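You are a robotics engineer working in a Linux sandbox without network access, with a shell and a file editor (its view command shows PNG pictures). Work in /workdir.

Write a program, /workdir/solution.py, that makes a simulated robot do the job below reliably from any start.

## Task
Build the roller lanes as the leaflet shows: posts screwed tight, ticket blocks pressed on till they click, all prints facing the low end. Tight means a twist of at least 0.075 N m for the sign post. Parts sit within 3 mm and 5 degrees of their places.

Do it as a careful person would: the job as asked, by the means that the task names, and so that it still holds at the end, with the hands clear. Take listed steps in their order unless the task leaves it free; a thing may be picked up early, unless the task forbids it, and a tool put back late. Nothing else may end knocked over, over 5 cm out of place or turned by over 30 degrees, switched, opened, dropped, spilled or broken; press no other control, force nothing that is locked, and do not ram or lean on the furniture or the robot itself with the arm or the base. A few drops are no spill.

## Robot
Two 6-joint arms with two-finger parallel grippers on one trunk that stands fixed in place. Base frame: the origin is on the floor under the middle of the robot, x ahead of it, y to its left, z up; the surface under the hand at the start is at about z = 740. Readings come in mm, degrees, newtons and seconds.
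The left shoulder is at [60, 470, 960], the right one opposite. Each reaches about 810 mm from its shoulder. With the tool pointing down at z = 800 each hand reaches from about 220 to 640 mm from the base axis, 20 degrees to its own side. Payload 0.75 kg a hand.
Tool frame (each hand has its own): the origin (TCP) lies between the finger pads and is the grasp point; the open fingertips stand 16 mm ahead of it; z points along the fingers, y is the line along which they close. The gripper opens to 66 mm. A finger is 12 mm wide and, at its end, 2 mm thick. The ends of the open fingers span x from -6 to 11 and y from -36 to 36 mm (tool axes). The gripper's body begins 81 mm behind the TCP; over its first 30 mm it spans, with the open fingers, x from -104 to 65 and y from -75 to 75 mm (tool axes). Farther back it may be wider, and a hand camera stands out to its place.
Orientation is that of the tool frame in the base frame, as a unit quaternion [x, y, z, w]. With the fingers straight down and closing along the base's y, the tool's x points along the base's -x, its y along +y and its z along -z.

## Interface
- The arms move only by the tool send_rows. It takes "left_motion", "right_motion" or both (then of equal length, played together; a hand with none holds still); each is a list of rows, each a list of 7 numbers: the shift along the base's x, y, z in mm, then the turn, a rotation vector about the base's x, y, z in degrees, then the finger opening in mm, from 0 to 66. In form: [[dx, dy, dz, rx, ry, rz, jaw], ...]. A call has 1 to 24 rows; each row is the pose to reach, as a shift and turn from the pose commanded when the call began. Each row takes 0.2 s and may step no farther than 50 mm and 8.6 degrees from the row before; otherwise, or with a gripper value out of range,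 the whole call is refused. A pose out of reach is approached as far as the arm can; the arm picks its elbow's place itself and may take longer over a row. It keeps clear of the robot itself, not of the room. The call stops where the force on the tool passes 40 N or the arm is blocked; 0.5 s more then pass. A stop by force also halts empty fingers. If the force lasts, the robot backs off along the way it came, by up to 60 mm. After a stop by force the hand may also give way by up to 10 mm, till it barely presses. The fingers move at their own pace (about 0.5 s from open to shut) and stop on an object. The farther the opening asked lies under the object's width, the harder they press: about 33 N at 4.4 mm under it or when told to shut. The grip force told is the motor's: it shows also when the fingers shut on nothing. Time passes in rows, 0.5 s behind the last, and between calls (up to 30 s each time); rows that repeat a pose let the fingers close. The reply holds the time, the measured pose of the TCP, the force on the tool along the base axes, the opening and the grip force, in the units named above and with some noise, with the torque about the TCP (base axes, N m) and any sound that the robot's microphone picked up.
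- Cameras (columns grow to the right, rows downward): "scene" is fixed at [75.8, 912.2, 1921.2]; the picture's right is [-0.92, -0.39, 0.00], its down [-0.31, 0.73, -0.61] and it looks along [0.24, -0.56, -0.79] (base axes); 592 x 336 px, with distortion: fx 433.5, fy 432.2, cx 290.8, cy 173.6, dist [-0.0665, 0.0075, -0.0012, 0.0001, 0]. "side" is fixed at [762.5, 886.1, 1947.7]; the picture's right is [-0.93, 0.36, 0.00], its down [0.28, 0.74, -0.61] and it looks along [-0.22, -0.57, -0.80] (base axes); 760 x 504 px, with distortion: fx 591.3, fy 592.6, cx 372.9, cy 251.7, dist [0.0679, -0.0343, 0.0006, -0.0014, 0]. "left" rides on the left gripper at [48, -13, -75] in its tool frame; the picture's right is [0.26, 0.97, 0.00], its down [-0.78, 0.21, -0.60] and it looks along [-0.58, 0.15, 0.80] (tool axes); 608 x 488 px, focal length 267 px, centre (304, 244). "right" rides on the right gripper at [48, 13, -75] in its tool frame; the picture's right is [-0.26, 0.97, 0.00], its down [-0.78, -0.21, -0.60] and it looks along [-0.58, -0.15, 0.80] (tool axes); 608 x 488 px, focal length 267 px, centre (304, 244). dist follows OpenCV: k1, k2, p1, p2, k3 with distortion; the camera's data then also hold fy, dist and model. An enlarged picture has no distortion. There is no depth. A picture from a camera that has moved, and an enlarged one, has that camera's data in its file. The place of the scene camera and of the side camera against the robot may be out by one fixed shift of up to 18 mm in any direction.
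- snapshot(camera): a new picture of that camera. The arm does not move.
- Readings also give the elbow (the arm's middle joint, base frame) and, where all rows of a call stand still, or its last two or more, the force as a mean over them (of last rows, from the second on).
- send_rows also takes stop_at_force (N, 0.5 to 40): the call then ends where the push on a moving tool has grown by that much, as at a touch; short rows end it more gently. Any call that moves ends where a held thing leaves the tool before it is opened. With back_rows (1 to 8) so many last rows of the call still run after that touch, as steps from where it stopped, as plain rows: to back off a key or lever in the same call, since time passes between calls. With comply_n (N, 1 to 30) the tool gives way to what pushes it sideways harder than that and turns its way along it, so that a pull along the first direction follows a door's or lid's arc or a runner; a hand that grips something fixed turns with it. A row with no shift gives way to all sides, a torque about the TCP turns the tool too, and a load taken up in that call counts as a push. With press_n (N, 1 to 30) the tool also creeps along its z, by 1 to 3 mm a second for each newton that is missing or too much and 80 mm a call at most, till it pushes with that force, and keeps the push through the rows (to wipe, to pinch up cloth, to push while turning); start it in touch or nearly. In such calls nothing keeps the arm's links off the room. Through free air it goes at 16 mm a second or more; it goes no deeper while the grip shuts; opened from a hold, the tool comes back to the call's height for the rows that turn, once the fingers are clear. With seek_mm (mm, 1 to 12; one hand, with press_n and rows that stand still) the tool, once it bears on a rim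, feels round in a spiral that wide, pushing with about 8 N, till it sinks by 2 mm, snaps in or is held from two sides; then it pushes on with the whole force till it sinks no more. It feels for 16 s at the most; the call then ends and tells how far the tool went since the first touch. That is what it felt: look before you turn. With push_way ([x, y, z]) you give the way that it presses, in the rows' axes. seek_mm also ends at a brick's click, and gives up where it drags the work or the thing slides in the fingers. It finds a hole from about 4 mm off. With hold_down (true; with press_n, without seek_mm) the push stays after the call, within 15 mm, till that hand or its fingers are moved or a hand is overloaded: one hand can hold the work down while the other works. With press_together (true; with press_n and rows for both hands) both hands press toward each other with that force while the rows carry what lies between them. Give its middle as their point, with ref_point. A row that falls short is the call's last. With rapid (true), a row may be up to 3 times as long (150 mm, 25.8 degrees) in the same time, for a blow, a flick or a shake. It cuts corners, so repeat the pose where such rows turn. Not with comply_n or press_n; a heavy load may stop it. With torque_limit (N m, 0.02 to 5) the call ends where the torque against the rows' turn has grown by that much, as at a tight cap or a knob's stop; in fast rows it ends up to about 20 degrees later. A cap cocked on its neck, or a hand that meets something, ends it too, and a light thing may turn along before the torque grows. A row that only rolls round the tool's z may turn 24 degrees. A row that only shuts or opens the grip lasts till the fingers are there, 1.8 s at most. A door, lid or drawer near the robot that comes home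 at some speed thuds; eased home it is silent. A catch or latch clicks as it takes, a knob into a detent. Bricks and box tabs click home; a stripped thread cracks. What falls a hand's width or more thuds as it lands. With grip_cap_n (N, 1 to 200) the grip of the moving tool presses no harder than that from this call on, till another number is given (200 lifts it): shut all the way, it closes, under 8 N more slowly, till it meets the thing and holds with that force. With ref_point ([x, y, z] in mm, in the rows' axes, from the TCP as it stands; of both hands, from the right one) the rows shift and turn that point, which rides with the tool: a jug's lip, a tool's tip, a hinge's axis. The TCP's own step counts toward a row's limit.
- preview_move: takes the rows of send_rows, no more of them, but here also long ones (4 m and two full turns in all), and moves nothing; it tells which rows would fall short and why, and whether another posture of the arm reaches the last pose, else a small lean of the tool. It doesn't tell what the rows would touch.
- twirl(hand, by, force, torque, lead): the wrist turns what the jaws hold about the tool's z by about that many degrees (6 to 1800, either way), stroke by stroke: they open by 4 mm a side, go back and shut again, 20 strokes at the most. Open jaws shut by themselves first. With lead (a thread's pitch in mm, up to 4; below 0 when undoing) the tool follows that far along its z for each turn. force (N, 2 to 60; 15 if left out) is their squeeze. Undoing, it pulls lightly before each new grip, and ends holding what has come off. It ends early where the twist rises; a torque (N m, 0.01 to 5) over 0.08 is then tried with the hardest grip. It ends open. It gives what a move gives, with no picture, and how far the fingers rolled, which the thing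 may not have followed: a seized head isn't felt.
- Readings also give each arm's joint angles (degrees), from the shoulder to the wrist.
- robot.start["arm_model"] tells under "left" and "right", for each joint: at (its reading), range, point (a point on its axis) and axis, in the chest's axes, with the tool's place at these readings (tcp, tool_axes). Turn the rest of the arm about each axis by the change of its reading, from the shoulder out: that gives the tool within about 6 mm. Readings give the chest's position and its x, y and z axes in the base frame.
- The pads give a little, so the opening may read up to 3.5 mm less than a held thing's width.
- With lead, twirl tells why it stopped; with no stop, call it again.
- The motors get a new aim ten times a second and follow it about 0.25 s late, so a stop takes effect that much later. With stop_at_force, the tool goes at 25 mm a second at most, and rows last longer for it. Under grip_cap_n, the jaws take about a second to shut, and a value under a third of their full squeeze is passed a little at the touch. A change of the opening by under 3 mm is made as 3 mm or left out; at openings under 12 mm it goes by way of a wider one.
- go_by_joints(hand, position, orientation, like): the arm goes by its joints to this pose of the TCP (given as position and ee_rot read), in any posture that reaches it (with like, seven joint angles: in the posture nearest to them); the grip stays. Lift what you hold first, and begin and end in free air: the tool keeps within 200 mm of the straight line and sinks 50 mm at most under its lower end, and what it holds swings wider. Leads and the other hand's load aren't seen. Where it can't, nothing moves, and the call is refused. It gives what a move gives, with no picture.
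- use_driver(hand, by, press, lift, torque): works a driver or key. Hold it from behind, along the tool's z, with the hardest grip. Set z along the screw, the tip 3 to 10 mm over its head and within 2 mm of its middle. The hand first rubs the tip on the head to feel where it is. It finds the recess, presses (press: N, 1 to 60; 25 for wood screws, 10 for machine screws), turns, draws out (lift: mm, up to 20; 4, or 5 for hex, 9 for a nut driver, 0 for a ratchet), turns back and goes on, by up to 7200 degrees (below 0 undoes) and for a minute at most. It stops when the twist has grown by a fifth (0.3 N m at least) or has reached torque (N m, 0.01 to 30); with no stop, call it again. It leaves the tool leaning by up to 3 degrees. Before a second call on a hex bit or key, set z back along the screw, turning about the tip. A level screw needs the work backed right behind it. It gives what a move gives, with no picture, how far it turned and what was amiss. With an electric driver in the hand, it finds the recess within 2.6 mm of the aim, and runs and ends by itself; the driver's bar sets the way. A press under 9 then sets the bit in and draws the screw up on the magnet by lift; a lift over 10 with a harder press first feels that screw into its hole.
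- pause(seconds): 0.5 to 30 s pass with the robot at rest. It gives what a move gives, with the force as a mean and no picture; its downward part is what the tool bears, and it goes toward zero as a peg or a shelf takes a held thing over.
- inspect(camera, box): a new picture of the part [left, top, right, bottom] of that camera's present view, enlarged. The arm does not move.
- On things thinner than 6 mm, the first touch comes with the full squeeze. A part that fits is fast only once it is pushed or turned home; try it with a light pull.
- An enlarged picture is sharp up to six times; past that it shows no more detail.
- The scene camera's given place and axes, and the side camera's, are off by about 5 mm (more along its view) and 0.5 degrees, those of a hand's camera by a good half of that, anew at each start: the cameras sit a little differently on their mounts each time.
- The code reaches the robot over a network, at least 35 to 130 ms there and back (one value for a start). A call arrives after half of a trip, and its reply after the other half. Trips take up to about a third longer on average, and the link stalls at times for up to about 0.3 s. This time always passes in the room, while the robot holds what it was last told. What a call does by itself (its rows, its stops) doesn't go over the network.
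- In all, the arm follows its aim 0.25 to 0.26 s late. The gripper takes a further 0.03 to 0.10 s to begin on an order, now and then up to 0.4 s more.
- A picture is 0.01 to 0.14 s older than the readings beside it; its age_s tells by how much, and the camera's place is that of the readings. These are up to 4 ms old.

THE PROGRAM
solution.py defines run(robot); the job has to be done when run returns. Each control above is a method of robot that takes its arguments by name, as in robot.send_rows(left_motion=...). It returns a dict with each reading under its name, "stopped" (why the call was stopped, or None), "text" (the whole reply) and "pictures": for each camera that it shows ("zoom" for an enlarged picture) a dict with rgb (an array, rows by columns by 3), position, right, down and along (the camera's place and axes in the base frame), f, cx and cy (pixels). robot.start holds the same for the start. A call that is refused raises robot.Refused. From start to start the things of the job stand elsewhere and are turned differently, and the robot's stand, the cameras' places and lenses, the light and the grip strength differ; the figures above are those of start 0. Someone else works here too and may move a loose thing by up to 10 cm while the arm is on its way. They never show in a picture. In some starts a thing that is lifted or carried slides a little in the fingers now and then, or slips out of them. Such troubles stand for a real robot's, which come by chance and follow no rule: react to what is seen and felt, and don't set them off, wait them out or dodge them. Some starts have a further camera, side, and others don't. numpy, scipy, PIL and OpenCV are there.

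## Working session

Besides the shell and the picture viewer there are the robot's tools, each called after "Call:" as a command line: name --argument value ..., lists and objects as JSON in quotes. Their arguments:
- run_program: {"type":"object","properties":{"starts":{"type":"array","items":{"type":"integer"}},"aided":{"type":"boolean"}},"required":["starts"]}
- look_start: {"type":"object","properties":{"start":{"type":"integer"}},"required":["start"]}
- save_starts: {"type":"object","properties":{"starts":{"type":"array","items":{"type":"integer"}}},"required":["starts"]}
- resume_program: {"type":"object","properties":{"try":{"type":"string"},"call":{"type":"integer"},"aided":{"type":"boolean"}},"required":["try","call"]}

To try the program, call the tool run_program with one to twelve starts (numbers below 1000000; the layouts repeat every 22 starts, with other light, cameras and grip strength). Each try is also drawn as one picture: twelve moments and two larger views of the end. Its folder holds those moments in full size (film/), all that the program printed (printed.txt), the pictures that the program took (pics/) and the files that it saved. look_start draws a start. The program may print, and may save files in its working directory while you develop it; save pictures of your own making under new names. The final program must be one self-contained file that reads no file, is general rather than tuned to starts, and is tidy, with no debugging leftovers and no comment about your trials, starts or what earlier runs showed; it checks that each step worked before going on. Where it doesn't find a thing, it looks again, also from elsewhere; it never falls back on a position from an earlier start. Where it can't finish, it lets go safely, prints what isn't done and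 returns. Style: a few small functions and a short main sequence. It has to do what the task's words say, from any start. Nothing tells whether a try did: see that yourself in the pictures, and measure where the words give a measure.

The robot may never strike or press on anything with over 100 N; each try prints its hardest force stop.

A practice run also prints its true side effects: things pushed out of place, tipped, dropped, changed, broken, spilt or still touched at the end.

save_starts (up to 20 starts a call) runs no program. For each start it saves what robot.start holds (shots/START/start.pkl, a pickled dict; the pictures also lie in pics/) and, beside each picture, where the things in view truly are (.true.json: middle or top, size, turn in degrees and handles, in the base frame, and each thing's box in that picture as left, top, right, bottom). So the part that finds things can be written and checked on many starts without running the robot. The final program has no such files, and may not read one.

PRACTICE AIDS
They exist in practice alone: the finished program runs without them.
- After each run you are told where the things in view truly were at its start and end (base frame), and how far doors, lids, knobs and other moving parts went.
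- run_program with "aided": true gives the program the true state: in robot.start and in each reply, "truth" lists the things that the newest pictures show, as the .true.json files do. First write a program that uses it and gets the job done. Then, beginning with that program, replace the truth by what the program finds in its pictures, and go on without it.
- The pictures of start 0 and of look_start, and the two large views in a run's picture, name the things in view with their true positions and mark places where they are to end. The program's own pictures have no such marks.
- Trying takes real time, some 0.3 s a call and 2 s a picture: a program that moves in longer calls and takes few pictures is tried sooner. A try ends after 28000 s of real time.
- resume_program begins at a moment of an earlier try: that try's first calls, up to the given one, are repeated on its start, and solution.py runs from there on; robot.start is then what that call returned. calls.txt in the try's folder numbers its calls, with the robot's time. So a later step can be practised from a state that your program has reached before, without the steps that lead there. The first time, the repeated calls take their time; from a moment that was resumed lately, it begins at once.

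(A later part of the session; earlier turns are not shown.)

Call:
run_program --starts '[12]' --aided true

```text
start 12: the program ran to its end; ended at 245 s after 285 calls; force stops 0; side effects: none; picture: runs/008_start12/film.png
truly, at the start (base frame, mm): lane deck middle [579.0, 37.0, 756.0], turned -81.0 degrees; side rail middle [539.0, -160.0, 778.0], turned -93.0 degrees; side rail middle [536.0, -210.0, 778.0], turned -93.0 degrees; side rail middle [534.0, -260.0, 778.0], turned -93.0 degrees; roller middle [519.0, 287.0, 757.0], turned -99.0 degrees; roller middle [501.0, 470.0, 756.0], turned -103.0 degrees; roller middle [546.0, 402.0, 757.0], turned -90.0 degrees; roller middle [648.0, 512.0, 751.0], turned -36.0 degrees; roller middle [372.0, 363.0, 751.0], turned 134.0 degrees; roller middle [445.0, 222.0, 757.0], turned 21.0 degrees; roller middle [733.0, 235.0, 751.0], turned -93.0 degrees; roller middle [598.0, 278.0, 757.0], turned -90.0 degrees; front stop middle [444.0, -341.0, 774.0], turned -93.0 degrees; front stop middle [494.0, -343.0, 774.0], turned -93.0 degrees; header sign middle [759.0, -295.0, 765.0], turned 88.0 degrees; sign post middle [570.0, -322.0, 815.0], turned -93.0 degrees
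truly, at the end (base frame, mm): lane deck middle [579.0, 37.0, 756.0], turned -81.0 degrees; side rail middle [539.0, -160.0, 778.0], turned -93.0 degrees; side rail middle [536.0, -210.0, 778.0], turned -93.0 degrees; side rail middle [534.0, -260.0, 778.0], turned -93.0 degrees; roller middle [519.0, 287.0, 757.0], turned -99.0 degrees; roller middle [501.0, 470.0, 756.0], turned -103.0 degrees; roller middle [546.0, 402.0, 757.0], turned -90.0 degrees; roller middle [648.0, 512.0, 751.0], turned -36.0 degrees; roller middle [372.0, 363.0, 751.0], turned 134.0 degrees; roller middle [445.0, 222.0, 757.0], turned 21.0 degrees; roller middle [733.0, 235.0, 751.0], turned -93.0 degrees; roller middle [598.0, 278.0, 757.0], turned -90.0 degrees; front stop middle [444.0, -341.0, 774.0], turned -93.0 degrees; front stop middle [494.0, -343.0, 774.0], turned -93.0 degrees; header sign middle [759.0, -295.0, 765.0], turned 88.0 degrees; sign post middle [570.0, -322.0, 815.0], turned -93.0 degrees
l [1.6 1.1 3.9 2.3 1.2 0.9] [0.6 0.4 0.4 0.5 0.3]
l [2.5 0.8 1.1 1.1 1.3 1. ] [1.8 0.7 1.  0.6 0.3]
l [3.4 2.6 6.1 1.1 4.1 1.7] [0.5 1.4 0.6 0.3 1.1]
l [1.5 3.9 0.9 4.4 2.2 4.4] [1.1 0.5 0.7 0.6 0.2]
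l [4.7 1.7 5.9 1.9 1.2 2.2] [0.8 1.7 0.5 1.  0.5]
l [3.9 5.3 2.4 4.2 2.1 2.3] [2.9 1.2 1.3 0.7 1. ]
l [5.  1.4 3.5 3.5 2.8 0.6] [0.9 0.1 0.4 0.4 0.6]
l [4.  5.8 3.1 1.4 4.7 7.1] [2.1 1.2 1.1 1.2 0.5]
l [4.7 2.5 1.9 1.1 1.  1.2] [0.8 0.7 1.9 2.3 2.6]
l [6.1 4.5 1.8 4.1 6.8 4. ] [0.6 1.3 0.4 0.2 0.9]
r [4.7 4.8 1.4 3.6 1.7 1.9] [0.7 1.5 0.3 1.1 0.8]
r [1.4 2.5 3.1 2.1 1.8 2.2] [0.9 1.7 1.1 0.9 0.2]
r [2.  3.  1.  2.5 1.4 1.3] [1.2 0.4 0.6 0.4 0.4]
r [3.9 0.9 1.  2.1 1.8 1. ] [1.2 1.7 2.3 1.5 1. ]
r [2.9 2.6 1.8 1.7 1.3 0.6] [0.2 0.6 0.7 1.  0.6]
r [2.1 1.1 1.  3.  2.3 1.7] [2.4 0.8 0.4 0.8 0.2]
r [1.1 2.1 0.3 1.4 0.9 0.9] [0.4 0.1 1.1 1.1 0.7]
r [1.7 1.  1.3 1.6 0.6 2.8] [0.3 0.5 0.2 0.6 1.1]
r [2.4 1.7 4.1 1.7 2.5 0.8] [0.4 0.6 0.7 0.8 0.2]
r [1.6 1.4 1.7 1.7 1.4 2.7] [1.2 1.  0.7 0.6 0.5]
```

```bash
cd /workdir && ls && cat build.sh && cat src/a_geom.py && cat src/d_arm.py
```

```text
build.sh
dev
pics
runs
shots
solution.py
src
start0
tmp
tools
#!/bin/bash
cd /workdir
cat src/*.py "$@" > solution.py
python3 -m py_compile solution.py && rm -rf __pycache__
"""Builds the roller lane unit with two soft arms, guided by the hand cameras.

Lengths are in mm, angles in degrees, poses are 4x4 matrices in the base frame.
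"""
import itertools

import cv2
import numpy as np
from scipy.optimize import least_squares
from scipy.spatial import ConvexHull
from scipy.spatial.transform import Rotation

TABLE = 740.0
UP = np.array([0.0, 0.0, 1.0])


class Trouble(Exception):
    """A step did not work out."""


# ---------------------------------------------------------------- geometry

def turn(vector):
    return Rotation.from_rotvec(np.radians(vector)).as_matrix()


def turn_of(matrix):
    return np.degrees(Rotation.from_matrix(matrix[..., :3, :3]).as_rotvec())


def pose(place=(0, 0, 0), by=(0, 0, 0)):
    """A pose from a place and a rotation vector or matrix."""
    result = np.eye(4)
    result[:3, 3] = place
    result[:3, :3] = by if np.ndim(by) == 2 else turn(by)
    return result


def flat(x, y, z, yaw=0.0):
    return pose((x, y, z), (0, 0, yaw))


def yaw_of(where):
    return np.degrees(np.arctan2(where[1, 0], where[0, 0]))


def inverse(where):
    return pose(-where[:3, :3].T @ where[:3, 3], where[:3, :3].T)


def carry(where, points):
    return np.asarray(points, float) @ where[:3, :3].T + where[:3, 3]


def shifted(where, by):
    return pose(where[:3, 3] + by, where[:3, :3])


def step_of(where):
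    return np.r_[where[:3, 3], turn_of(where)]


def stepped(where, step):
    return where @ pose(step[:3], step[3:])


def between(a, b, share):
    return pose(a[:3, 3] + share * (b[:3, 3] - a[:3, 3]), turn(share * turn_of(b @ inverse(a))) @ a[:3, :3])


def length(vector):
    return np.linalg.norm(vector, axis=-1)


def unit(vector):
    return np.asarray(vector) / np.maximum(length(vector), 1e-9)[..., None]


def angle(a, b):
    return np.degrees(np.arccos(np.clip(unit(a) @ unit(b), -1, 1)))


def about(point, vector):
    """A turn about an axis through a point, to put in front of a pose."""
    return pose(point, vector) @ pose(-np.asarray(point, float))


def pointing(place, heading, lean=0.0, toward=0.0):
    """A tool pose: fingers down, camera looking along heading, fingers leaning toward a bearing."""
    upright = turn((0, 0, heading)) @ np.diag([-1.0, 1.0, -1.0])
    return pose(place, turn(turn((0, 0, toward)) @ [0, -lean, 0]) @ upright)


# ---------------------------------------------------------------- arms

ELBOW, FOREARM, HAND = np.array([59.55, 0.0, 300.0]), 300.0, 199.7
FRICTION = np.array([0.18, 1.1, 0.45, 0.15, 0.22, 0.2])
REACH = 594.0


def spin(axis, degrees):
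    c, s = np.cos(np.radians(degrees)), np.sin(np.radians(degrees))
    return np.array([[c, 0, s], [0, 1, 0], [-s, 0, c]] if axis == "y" else [[c, -s, 0], [s, c, 0], [0, 0, 1]])


class Arm:
    """One arm: its kinematics, its calibration and moves that allow for sag and friction."""

    def __init__(self, robot, side):
        self.robot, self.side = robot, side
        self.sign = 1 if side == "left" else -1
        self.shoulder = np.array([60.0, 470.0 * self.sign, 960.0])
        self.offsets, self.mount_error, self.mounts = np.zeros(6), np.eye(4), []
        self.band, self.slack = FRICTION.copy(), np.array([0, -0.6, 0, 0, 0, 0.0])
        self.take(robot.start)
        self.aim = self.read + self.sag(self.read) + self.band * self.slack
        self.jaw = 66.0

    def chain(self, q):
        """The tool's pose, the joints' axes and points on them."""
        base = spin("z", -self.sign * q[0])
        elbow = self.shoulder + base @ spin("y", q[1]) @ ELBOW
        fore = base @ spin("y", q[1] + q[2])
        wrist = elbow + FOREARM * fore[:, 2]
        hand = fore @ spin("z", -self.sign * q[3]) @ spin("y", q[4])
        tool = pose(wrist + HAND * hand[:, 2], hand @ spin("z", -self.sign * q[5]))
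        axes = [-self.sign * UP, base[:, 1], base[:, 1], -self.sign * fore[:, 2], hand[:, 1], -self.sign * hand[:, 2]]
        return tool, np.array(axes), np.array([self.shoulder, self.shoulder, elbow, wrist, wrist, wrist])

    def forward(self, q):
        return self.chain(q)[0]

    def jacobian(self, q):
        tool, axes, points = self.chain(q)
        return np.vstack([np.radians(np.cross(axes, tool[:3, 3] - points).T), axes.T])

    def stretch(self, tool):
        return length(tool[:3, 3] - HAND * tool[:3, 2] - self.shoulder)

    def joints(self, tool):
        x, y, z = tool[:3, 3] - HAND * tool[:3, 2] - self.shoulder
        upper, kink = length(ELBOW), np.arctan2(ELBOW[0], ELBOW[2])
        bend = np.arccos(np.clip((x * x + y * y + z * z - upper ** 2 - FOREARM ** 2) / (2 * upper * FOREARM), -1, 1))
        lift = np.arctan2(np.hypot(x, y), z) - np.arctan2(FOREARM * np.sin(bend), upper + FOREARM * np.cos(bend))
        bearing = np.arctan2(y, x)
        rest = (spin("z", np.degrees(bearing)) @ spin("y", np.degrees(lift + bend))).T @ tool[:3, :3]
        return np.degrees([-self.sign * bearing, lift - kink, bend + kink,
                           -self.sign * np.arctan2(rest[1, 2], rest[0, 2]), np.arccos(np.clip(rest[2, 2], -1, 1)),
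                           -self.sign * np.arctan2(rest[2, 1], -rest[2, 0])])

    def reaches(self, tool, spare=0.0):
        if not 200 < self.stretch(tool) < REACH - spare:
            return False
        q = self.joints(tool) - self.offsets
        return -60 < q[1] < 66 and abs(q[3]) < 100 and 18 < q[4] < 119 and abs(q[5]) < 170 - spare

    def sag(self, q):
        _, _, points = self.chain(q)
        elbow, wrist = length(points[2:4, :2] - self.shoulder[:2])
        return np.array([0, -0.0028 * wrist - 0.0002 * elbow, -0.001 * (wrist - elbow), 0, 0, 0])

    def take(self, reply):
        self.reply, self.width = reply, reply[self.side + "_width"]
        self.force = np.array(reply[self.side + "_force"])
        q = np.delete(reply[self.side + "_joint angles"], 2)
        told = pose(reply[self.side + "_position"], Rotation.from_quat(reply[self.side + "_ee_rot"]).as_matrix())
        model, weight = self.forward(q), np.repeat([10.0, 14.0], 3)
        miss = np.r_[told[:3, 3] - model[:3, 3], turn_of(told @ inverse(model))]
        jac = self.jacobian(q) * weight[:, None]
        self.read = q + np.linalg.solve(jac.T @ jac + np.eye(6) / 0.04 ** 2, jac.T @ (miss * weight))

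    @property
    def tool(self):
        return self.forward(self.read + self.offsets)

    def send(self, aims, **options):
        """Plays joint aims as rows; tells whether all of them ran."""
        aims = list(aims)
        while aims:
            start = last = self.forward(self.aim)
            rows = []
            while aims and len(rows) < 22:
                self.aim = aims.pop(0)
                goal = self.forward(self.aim)
                parts = int(max(length(goal[:3, 3] - last[:3, 3]) / 48, length(turn_of(goal @ inverse(last))) / 8.3)) + 1
                for k in range(1, parts + 1):
                    row = between(last, goal, k / parts)
                    rows.append([*map(float, row[:3, 3] - start[:3, 3]), *map(float, turn_of(row @ inverse(start))),
                                 float(self.jaw)])
                last = goal
            self.take(self.robot.send_rows(**{self.side + "_motion": rows}, **options))
            if self.reply["stopped"]:
                self.slack = np.zeros(6)
                self.aim = self.read + self.sag(self.read)
                return False
        return True

    def follow(self, path, free=True, **options):
        """Follows true joint angles; in free air the end reading corrects the account of the aim."""
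        before, last, slack, aims = self.read, self.read, self.slack, []
        for q in path:
            q = q - self.offsets
            slack = np.clip(slack + (q - last) / 0.06, -1, 1)
            aims.append(q + self.sag(q) + self.band * slack)
            last = q
        ran = self.send(aims, **options)
        if ran:
            self.slack = slack
        if ran and free:
            loose = np.clip((self.aim - self.read - self.sag(self.read)) / self.band, -1, 1)
            self.slack = np.where((abs(self.read - before) > 0.12) & (abs(slack) > 0.99), slack, loose)
            self.aim = self.read + self.sag(self.read) + self.band * self.slack
        return ran

    def line(self, goal, pace=25.0, **options):
        start = self.tool
        rows = max(length(goal[:3, 3] - start[:3, 3]) / pace, length(turn_of(goal @ inverse(start))) / 6)
        return self.follow([self.joints(between(start, goal, s)) for s in eased(rows)], **options)

    def swing(self, goal, pace=35.0):
        start, end = self.read + self.offsets, self.joints(goal)
        marks = [self.forward(start + s * (end - start)) for s in np.linspace(0, 1, 6)]
        rows = sum(max(length(b[:3, 3] - a[:3, 3]) / pace, length(turn_of(b @ inverse(a))) / 7.5)
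                   for a, b in zip(marks, marks[1:]))
        return self.follow([start + s * (end - start) for s in eased(rows)])

    def miss(self, goal, point=(0, 0, 0)):
        return carry(goal, point) - carry(self.tool, point)

    def settle(self, goal, within=0.7, point=(0, 0, 0), tries=8):
        """Nudges the arm till a point that rides with the tool is at its goal."""
        for _ in range(tries):
            if length(self.miss(goal, point)) < within and length(turn_of(goal @ inverse(self.tool))) < 0.8:
                return True
            self.follow([self.joints(goal)])
        return False

    def grip(self, jaw, **options):
        self.jaw = float(np.clip(jaw, 0, 66))
        self.send([self.aim], **options)


def eased(rows):
    """Shares of a move, with a soft start and end."""
    if rows <= 0.3:
        return [1.0]
    count = int(np.ceil(rows)) + 2
    speed = np.minimum(np.minimum(np.arange(1, count + 1) / 2, np.arange(count, 0, -1) / 3), 1)
    return np.cumsum(speed) / speed.sum()
```

```bash
cd /workdir && cat dev/common.py dev/e1.py && cat tools/vis0.py tools/util.py tools/mont.py && ls runs runs/008_start12 tools tmp
```

```text
import pickle, time
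np.set_printoptions(precision=2, suppress=True, linewidth=200)
LOG=[]
def slim(r): return {a:b for a,b in r.items() if a!='pictures'}
def snap(A,box=None,tag=''):
    r=A.robot.snapshot(camera=A.side) if box is None else A.robot.inspect(camera=A.side,box=[int(b) for b in box])
    pic=list(r['pictures'].values())[0]
    LOG.append(dict(kind='pic',side=A.side,read=A.read.copy(),width=A.width,pic=pic,tag=tag,r=slim(A.reply))); return pic
CAMP={'left':np.array([48.,-13,-75]),'right':np.array([48.,13,-75])}
def viewpose(A,target,heading,lean,toward,d,off=18):
    T=pointing((0,0,0),heading,lean,toward); a=np.array([-np.sin(np.radians(off)),A.sign*.08,np.cos(np.radians(off))])
    return shifted(T,np.array(target,float)-T[:3,:3]@(CAMP[A.side]+d*a))
def save(): pickle.dump(LOG,open('log.pkl','wb'))
def truth(robot,name): return [t for t in robot.start['truth'] if t['name']==name]
def run(robot):
    L,R=Arm(robot,'left'),Arm(robot,'right')
    rng=np.random.default_rng(2)
    c=truth(robot,'lane deck')[0]['centre']
    for A in (L,R): A.swing(pointing((300,A.sign*420,1050),0))
    for A in (L,R):
        sg=A.sign; views=[]
        while len(views)<10:
            h=rng.uniform(-200,70)*sg
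            T=viewpose(A,[c[0]+rng.uniform(-50,50),c[1]+rng.uniform(-50,50),757],h,rng.uniform(0,35),-sg*rng.uniform(-20,110),rng.uniform(230,400))
            if T[2,3]>920 and A.reaches(T,8) and T[0,3]<600: views.append((A.joints(T)[5],T))
        views.sort(key=lambda v:v[0])
        for _,T in views:
            q0=A.read; A.swing(T); e=[length(A.miss(T))]; LOG.append(dict(kind='move',side=A.side,q0=q0,want=A.joints(T),got=A.read,slack=A.slack))
            for i in range(5):
                A.follow([A.joints(T)]); e.append(length(A.miss(T)))
            snap(A,tag='deck')
            T2=shifted(T,[0,0,-15]); d=[]
            for k in range(1,6):
                G=shifted(T,[0,0,-3*k]); A.follow([A.joints(G)]); d.append(length(A.miss(G)[:2]))
            print(A.side[0],np.round(e,1),np.round(d,1))
        A.swing(pointing((330,sg*520,1000),0,0,0))
        for j in (66,44,30,22,12,0):
            A.grip(j); A.grip(j); snap(A,tag='jaw')
        A.grip(66)
        A.swing(pointing((300,A.sign*420,1050),0))
    save()
import numpy as np, cv2
from scipy.spatial.transform import Rotation as Rot
from scipy.spatial import ConvexHull
def rv(v): return Rot.from_rotvec(np.radians(v)).as_matrix()
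def lg(R): return np.degrees(Rot.from_matrix(R).as_rotvec())
def frame(p=(0,0,0),R=None):
    T=np.eye(4); T[:3,3]=p
    if R is not None: T[:3,:3]=R
    return T
def inv(T): return frame(-T[:3,:3].T@T[:3,3],T[:3,:3].T)
def app(T,P): return np.asarray(P,float)@T[:3,:3].T+T[:3,3]
def campose(pic):
    U,_,V=np.linalg.svd(np.column_stack([pic['right'],pic['down'],pic['along']]))
    return frame(pic['position'],U@V)
def planes(pts):
    return np.unique(np.round(ConvexHull(pts).equations,5),axis=0)
def boxpts(lo,hi): return np.array([[x,y,z] for x in (lo[0],hi[0]) for y in (lo[1],hi[1]) for z in (lo[2],hi[2])],float)
def loop(P): P=np.array(P,float); return [(P[i],P[(i+1)%len(P)]) for i in range(len(P))]
def rect(x0,x1,y0,y1,z): return loop([(x0,y0,z),(x1,y0,z),(x1,y1,z),(x0,y1,z)])
def hidden(eye,P,solids,tol=0.3):
    out=np.zeros(len(P),bool); D=P-eye
    for E in solids:
        a=E[:,:3]@eye+E[:,3]+tol; b=D@E[:,:3].T
        with np.errstate(divide='ignore',invalid='ignore'): t=-a/b
        lo=np.where(b<0,t,0).max(1); hi=np.where(b>=0,t,1).min(1)
        out|=np.maximum(lo,0)<np.minimum(hi,1)
    return out
class Img:
    def __init__(s,pic,mask=None):
        s.f,s.c=pic['f'],np.array([pic['cx']-.5,pic['cy']-.5]); s.rgb=pic['rgb']; s.mask=mask
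        s.im=cv2.GaussianBlur(np.log(pic['rgb'].astype(np.float32)+25),(0,0),0.7)
        s.T=campose(pic)
    def proj(s,P): return P[...,:2]/np.maximum(P[...,2:],1e-3)*s.f+s.c
def samples(img,T,edges,solids,step=5):
    P,D,I=[],[],[]
    for k,(a,b) in enumerate(edges):
        L=np.linalg.norm(b-a); z=max(app(T,[a,b])[:,2].min(),60)
        n=int(np.clip(L*img.f/z/step,1,60)); t=(np.arange(n)+.5)/n
        P.append(a+t[:,None]*(b-a)); D.append(np.tile((b-a)/L,(n,1))); I+= [k]*n
    P,D,I=np.vstack(P),np.vstack(D),np.array(I)
    C=app(T,P); u=img.proj(C); h,w=img.im.shape[:2]
    ok=(C[:,2]>20)&(u[:,0]>3)&(u[:,0]<w-4)&(u[:,1]>3)&(u[:,1]<h-4)&~hidden(inv(T)[:3,3],P,solids)
    if img.mask is not None: ok[ok]&=~img.mask[u[ok,1].astype(int),u[ok,0].astype(int)]
    return P[ok],D[ok],I[ok]
def profile(img,T,P,D,r):
    C=app(T,P); u=img.proj(C); t=img.proj(C+D@T[:3,:3].T*.1)-u; t/=np.linalg.norm(t,axis=1)[:,None]
    n=np.c_[-t[:,1],t[:,0]]; k=np.arange(-r-1.5,r+1.6,.5)
    pr=0
    for o in (-1.5,0,1.5):
        xy=(u[:,None]+k[None,:,None]*n[:,None]+o*t[:,None]).astype(np.float32)
        pr=pr+cv2.remap(img.im,xy[...,0],xy[...,1],cv2.INTER_LINEAR,borderMode=cv2.BORDER_REPLICATE)/3
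    g=np.linalg.norm(pr[:,2:]-pr[:,:-2],axis=2)
    return u,n,k[1:-1],g
def match(img,T,P,D,r):
    u,n,k,g=profile(img,T,P,D,r)
    m=g[:,1:-1]; pk=(m>=g[:,:-2])&(m>g[:,2:])&(m>0.035)
    sc=np.where(pk,np.sqrt(m)*np.exp(-.5*(k[1:-1]/(.7*r))**2),0)
    j=sc.argmax(1); i=np.arange(len(P)); a,b,c=g[i,j],g[i,j+1],g[i,j+2]
    d=k[j+1]+.25*(a-c)/np.minimum(a-2*b+c,-1e-6)
    return u+d[:,None]*n,n,np.where(sc[i,j]>0,np.minimum(b/.12,1),0)
def jac(img,T,P,n):
    C=app(T,P); z=C[:,2:]
    g=img.f/z*np.c_[n,-(n*C[:,:2]).sum(1)/z[:,0]]@T[:3,:3]
    return np.c_[g,np.cross(P,g)*np.pi/180]
def fit(img,T,edges,solids,ranges=(16,10,6,4,3,2,2),prior=(20,20,20,5,5,5)):
    W=np.diag(1/np.array(prior,float)**2); T0=T
    for r in ranges:
        P,D,I=samples(img,T,edges,solids)
        if len(P)<6: return T,0,None
        q,n,w0=match(img,T,P,D,r)
        for it in range(4):
            e=((q-img.proj(app(T,P)))*n).sum(1); w=w0/(1+(e/(.25*r))**2)**2
            J=jac(img,T,P,n); X=inv(T0)@T; x=np.r_[X[:3,3],lg(X[:3,:3])]
            H=(J.T*w)@J+W; dx=np.linalg.solve(H,(J.T*w)@e-W@x)
            T=T@frame(dx[:3],rv(dx[3:]))
    return T,np.mean((w0>0)&(abs(e)<1)),dict(H=H,P=P,e=e,w=w,I=I,n=n,q=q,J=J,w0=w0)
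def draw(img,T,edges,solids,scale=2,im=None,col=(0,0,255)):
    if im is None: im=cv2.resize(img.rgb[:,:,::-1],None,fx=scale,fy=scale,interpolation=cv2.INTER_CUBIC)
    P,D,I=samples(img,T,edges,solids,3)
    for u in img.proj(app(T,P)): cv2.circle(im,(int((u[0]+.5)*scale*16-8),int((u[1]+.5)*scale*16-8)),8,col,-1,cv2.LINE_AA,4)
    return im
def deck_model(w=11.6,h=20,l0=37,l1=83,s0=-80,s1=-50,px=96,W=112,L=140):
    E=rect(-W,W,-L,L,0)+rect(-W,W,-L,L,-h)+[(np.array([x,y,0.]),np.array([x,y,-h])) for x in (-W,W) for y in (-L,L)]
    for x in (-px,0,px): E+=rect(x-w/2,x+w/2,l0,l1,0)+rect(x-w/2,x+w/2,s0,s1,0)
    return E,[planes(boxpts((-W,-L,-h),(W,L,0)))]
import json, pickle, numpy as np, cv2, sys
from scipy.spatial.transform import Rotation as Rot
np.set_printoptions(precision=2, suppress=True, linewidth=200)
def loadpic(path):
    d=json.load(open(path.replace('.png','.json')))
    d={k:(np.array(v) if isinstance(v,list) else v) for k,v in d.items()}
    d['rgb']=cv2.imread(path)[:,:,::-1].copy(); return d
def grid(im,step=50,scale=1,x0=0,y0=0):
    im=cv2.resize(im,None,fx=scale,fy=scale,interpolation=cv2.INTER_CUBIC)
    for x in range(-(-x0//step)*step,x0+int(im.shape[1]/scale),step):
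        u=int((x-x0+.5)*scale); cv2.line(im,(u,0),(u,8),(0,0,255),1); cv2.putText(im,str(x),(u+2,18),0,.35,(0,0,255),1)
        for y in range(-(-y0//step)*step,y0+int(im.shape[0]/scale),step):
            v=int((y-y0+.5)*scale); cv2.drawMarker(im,(u,v),(0,0,255),0,5,1)
    for y in range(-(-y0//step)*step,y0+int(im.shape[0]/scale),step):
        v=int((y-y0+.5)*scale); cv2.putText(im,str(y),(2,v-2),0,.35,(0,0,255),1)
    return im
import sys, cv2, numpy as np
def mont(files, out, cols=2, w=760, rot=None):
    ims=[]
    for f in files:
        im=cv2.imread(f) if isinstance(f,str) else f
        if rot: im=cv2.rotate(im,cv2.ROTATE_180)
        h=int(im.shape[0]*w/im.shape[1]); im=cv2.resize(im,(w,h),interpolation=cv2.INTER_AREA if w<im.shape[1] else cv2.INTER_CUBIC)
        if isinstance(f,str): cv2.putText(im,f.split('/')[-1],(4,14),0,0.45,(0,0,255),1)
        ims.append(im)
    H=max(i.shape[0] for i in ims)
    ims=[cv2.copyMakeBorder(i,0,H-i.shape[0],0,0,0) for i in ims]
    while len(ims)%cols: ims.append(np.zeros_like(ims[0]))
    cv2.imwrite(out,np.vstack([np.hstack(ims[i:i+cols]) for i in range(0,len(ims),cols)]))
if __name__=='__main__':
    a=sys.argv[1:]
    mont(a[3:],a[0],int(a[1]),int(a[2]))
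runs:
002_start1
003_start0
004_start0
005_start0
005_start2
006_start0
007_start0
008_start12

runs/008_start12:
calls.txt
film
film.png
log.pkl
pics
printed.txt
solution.py

tmp:
m.png
m2.png
masks.pkl
res.pkl
res2.pkl
res3.pkl

tools:
kin0.py
mont.py
t1.py
t2.py
t3.py
t4.py
t5.py
t6.py
t7.py
util.py
vis0.py
```

View /workdir/start0/pics/000_side.png

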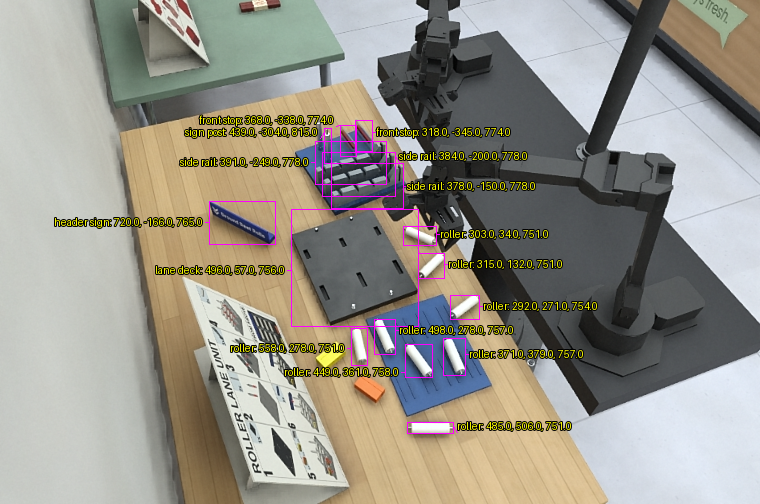

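```bash
cd /workdir && ls runs/004_start0/pics runs/007_start0/pics runs/003_start0/pics && cat shots/0/pics/000_side.true.json | head -c 3000
```

```text
runs/003_start0/pics:
000_left.json
000_left.png
000_right.json
000_right.png
000_scene.json
000_scene.png
000_side.json
000_side.png
001_zoom.json
001_zoom.png
002_zoom.json
002_zoom.png
003_zoom.json
003_zoom.png
004_zoom.json
004_zoom.png
005_zoom.json
005_zoom.png
006_zoom.json
006_zoom.png
007_zoom.json
007_zoom.png
008_zoom.json
008_zoom.png
009_zoom.json
009_zoom.png
010_zoom.json
010_zoom.png

runs/004_start0/pics:
000_left.json
000_left.png
000_right.json
000_right.png
000_scene.json
000_scene.png
000_side.json
000_side.png
003_left.json
003_left.png
006_left.json
006_left.png
007_zoom.json
007_zoom.png
008_zoom.json
008_zoom.png
009_zoom.json
009_zoom.png
010_zoom.json
010_zoom.png
011_zoom.json
011_zoom.png

runs/007_start0/pics:
000_left.json
000_left.png
000_right.json
000_right.png
000_scene.json
000_scene.png
000_side.json
000_side.png
087_right.json
087_right.png
088_zoom.json
088_zoom.png
090_right.json
090_right.png
091_zoom.json
091_zoom.png
093_right.json
093_right.png
094_zoom.json
094_zoom.png
097_right.json
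097_right.png
098_zoom.json
098_zoom.png
100_right.json
100_right.png
101_zoom.json
101_zoom.png
104_right.json
104_right.png
105_zoom.json
105_zoom.png
108_right.json
108_right.png
109_zoom.json
109_zoom.png
113_left.json
113_left.png
114_zoom.json
114_zoom.png
{"time_s": 0.0, "things": [{"name": "lane deck", "centre": [496.0, 57.0, 756.0], "size": [224.0, 280.0, 32.0], "yaw": 3.0, "tilt": 0, "foot_top_z": [740.0, 772.0], "box": [291, 209, 418, 326]}, {"name": "side rail", "centre": [378.0, -150.0, 778.0], "size": [16.0, 210.0, 67.0], "yaw": -82.0, "tilt": 0, "foot_top_z": [745.0, 812.0], "box": [331, 163, 403, 208]}, {"name": "side rail", "centre": [384.0, -200.0, 778.0], "size": [16.0, 210.0, 67.0], "yaw": -82.0, "tilt": 0, "foot_top_z": [745.0, 812.0], "box": [322, 152, 395, 196]}, {"name": "side rail", "centre": [391.0, -249.0, 778.0], "size": [16.0, 210.0, 67.0], "yaw": -82.0, "tilt": 0, "foot_top_z": [745.0, 812.0], "box": [315, 141, 386, 184]}, {"name": "roller", "centre": [449.0, 361.0, 758.0], "size": [92.0, 22.0, 22.0], "yaw": 100.0, "tilt": 9, "foot_top_z": [744.0, 772.0], "box": [405, 344, 432, 377]}, {"name": "roller", "centre": [371.0, 379.0, 757.0], "size": [92.0, 22.0, 22.0], "yaw": -94.0, "tilt": 22, "foot_top_z": [743.0, 771.0], "box": [443, 338, 465, 375]}, {"name": "roller", "centre": [292.0, 271.0, 754.0], "size": [92.0, 22.0, 22.0], "yaw": -159.0, "tilt": 6, "foot_top_z": [739.0, 769.0], "box": [450, 295, 479, 319]}, {"name": "roller", "centre": [558.0, 278.0, 751.0], "size": [92.0, 22.0, 22.0], "yaw": -99.0, "tilt": 0, "foot_top_z": [740.0, 762.0], "box": [351, 328, 367, 365]}, {"name": "roller", "centre": [315.0, 132.0, 751.0], "size": [92.0, 22.0, 22.0], "yaw": 27.0, "tilt": 0, "foot_top_z": [740.0, 762.0], "box": [418, 253, 444, 278]}, {"name":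 "roller", "centre": [303.0, 34.0, 751.0], "size": [92.0, 22.0, 22.0], "yaw": -51.0, "tilt": 0, "foot_top_z": [740.0, 762.0], "box": [403, 226, 436, 245]}, {"name": "roller", "centre": [485.0, 506.0, 751.0], "size": [92.0, 22.0, 22.0], "yaw": 159.0, "tilt": 0, "foot_top_z": [740.0, 762.0], "box": [407, 422, 453, 433]}, {"name": "roller", "centre": [498.0, 278.0, 757.0], "size": [92.0, 22.0, 22.0], "yaw": -90.0, "tilt": 0, "foot_top_z": [746.0, 768.0], "box": [374, 319, 395, 354]}, {"name": "front stop", "centre": [318.0, -345.0, 774.0], "size": [92.0, 9.0, 60.0], "yaw": -82.0, "tilt": 0, "foot_top_z": [744.0, 804.0], "box": [355, 120, 372, 151]}, {"name": "front stop", "centre": [368.0, -338.0, 774.0], "size": [92.0, 9.0, 60.0], "yaw": -82.0, "tilt": 0, "foot_top_z": [744.0, 804.0], "box": [340, 125, 356, 156]}, {"name": "header sign", "centre": [720.0, -166.0, 765.0], "size": [190.0, 24.0, 50.0], "yaw": 127.0, "tilt": 0, "foot_top_z": [740.0, 790.0], "box": [209, 201, 275, 244]}, {"name": "sign post", "centre": [439.0, -304.0, 815.0], "size": [15.0, 15.0, 119.0], "yaw": -82.0, "tilt": 0, "foot_top_z": [756.0, 875.0], "box": [324, 128, 331, 163]}]}
```

```bash
cd /workdir && python3 tools/mont.py tmp/m.png 2 800 runs/007_start0/pics/{088,091,094,098}_zoom.png && python3 tools/mont.py tmp/m2.png 2 800 runs/007_start0/pics/{101,105,109,114}_zoom.png && python3 tools/mont.py tmp/m3.png 2 800 runs/004_start0/pics/{008,009,010,011}_zoom.png
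```

```text
(no output)
```

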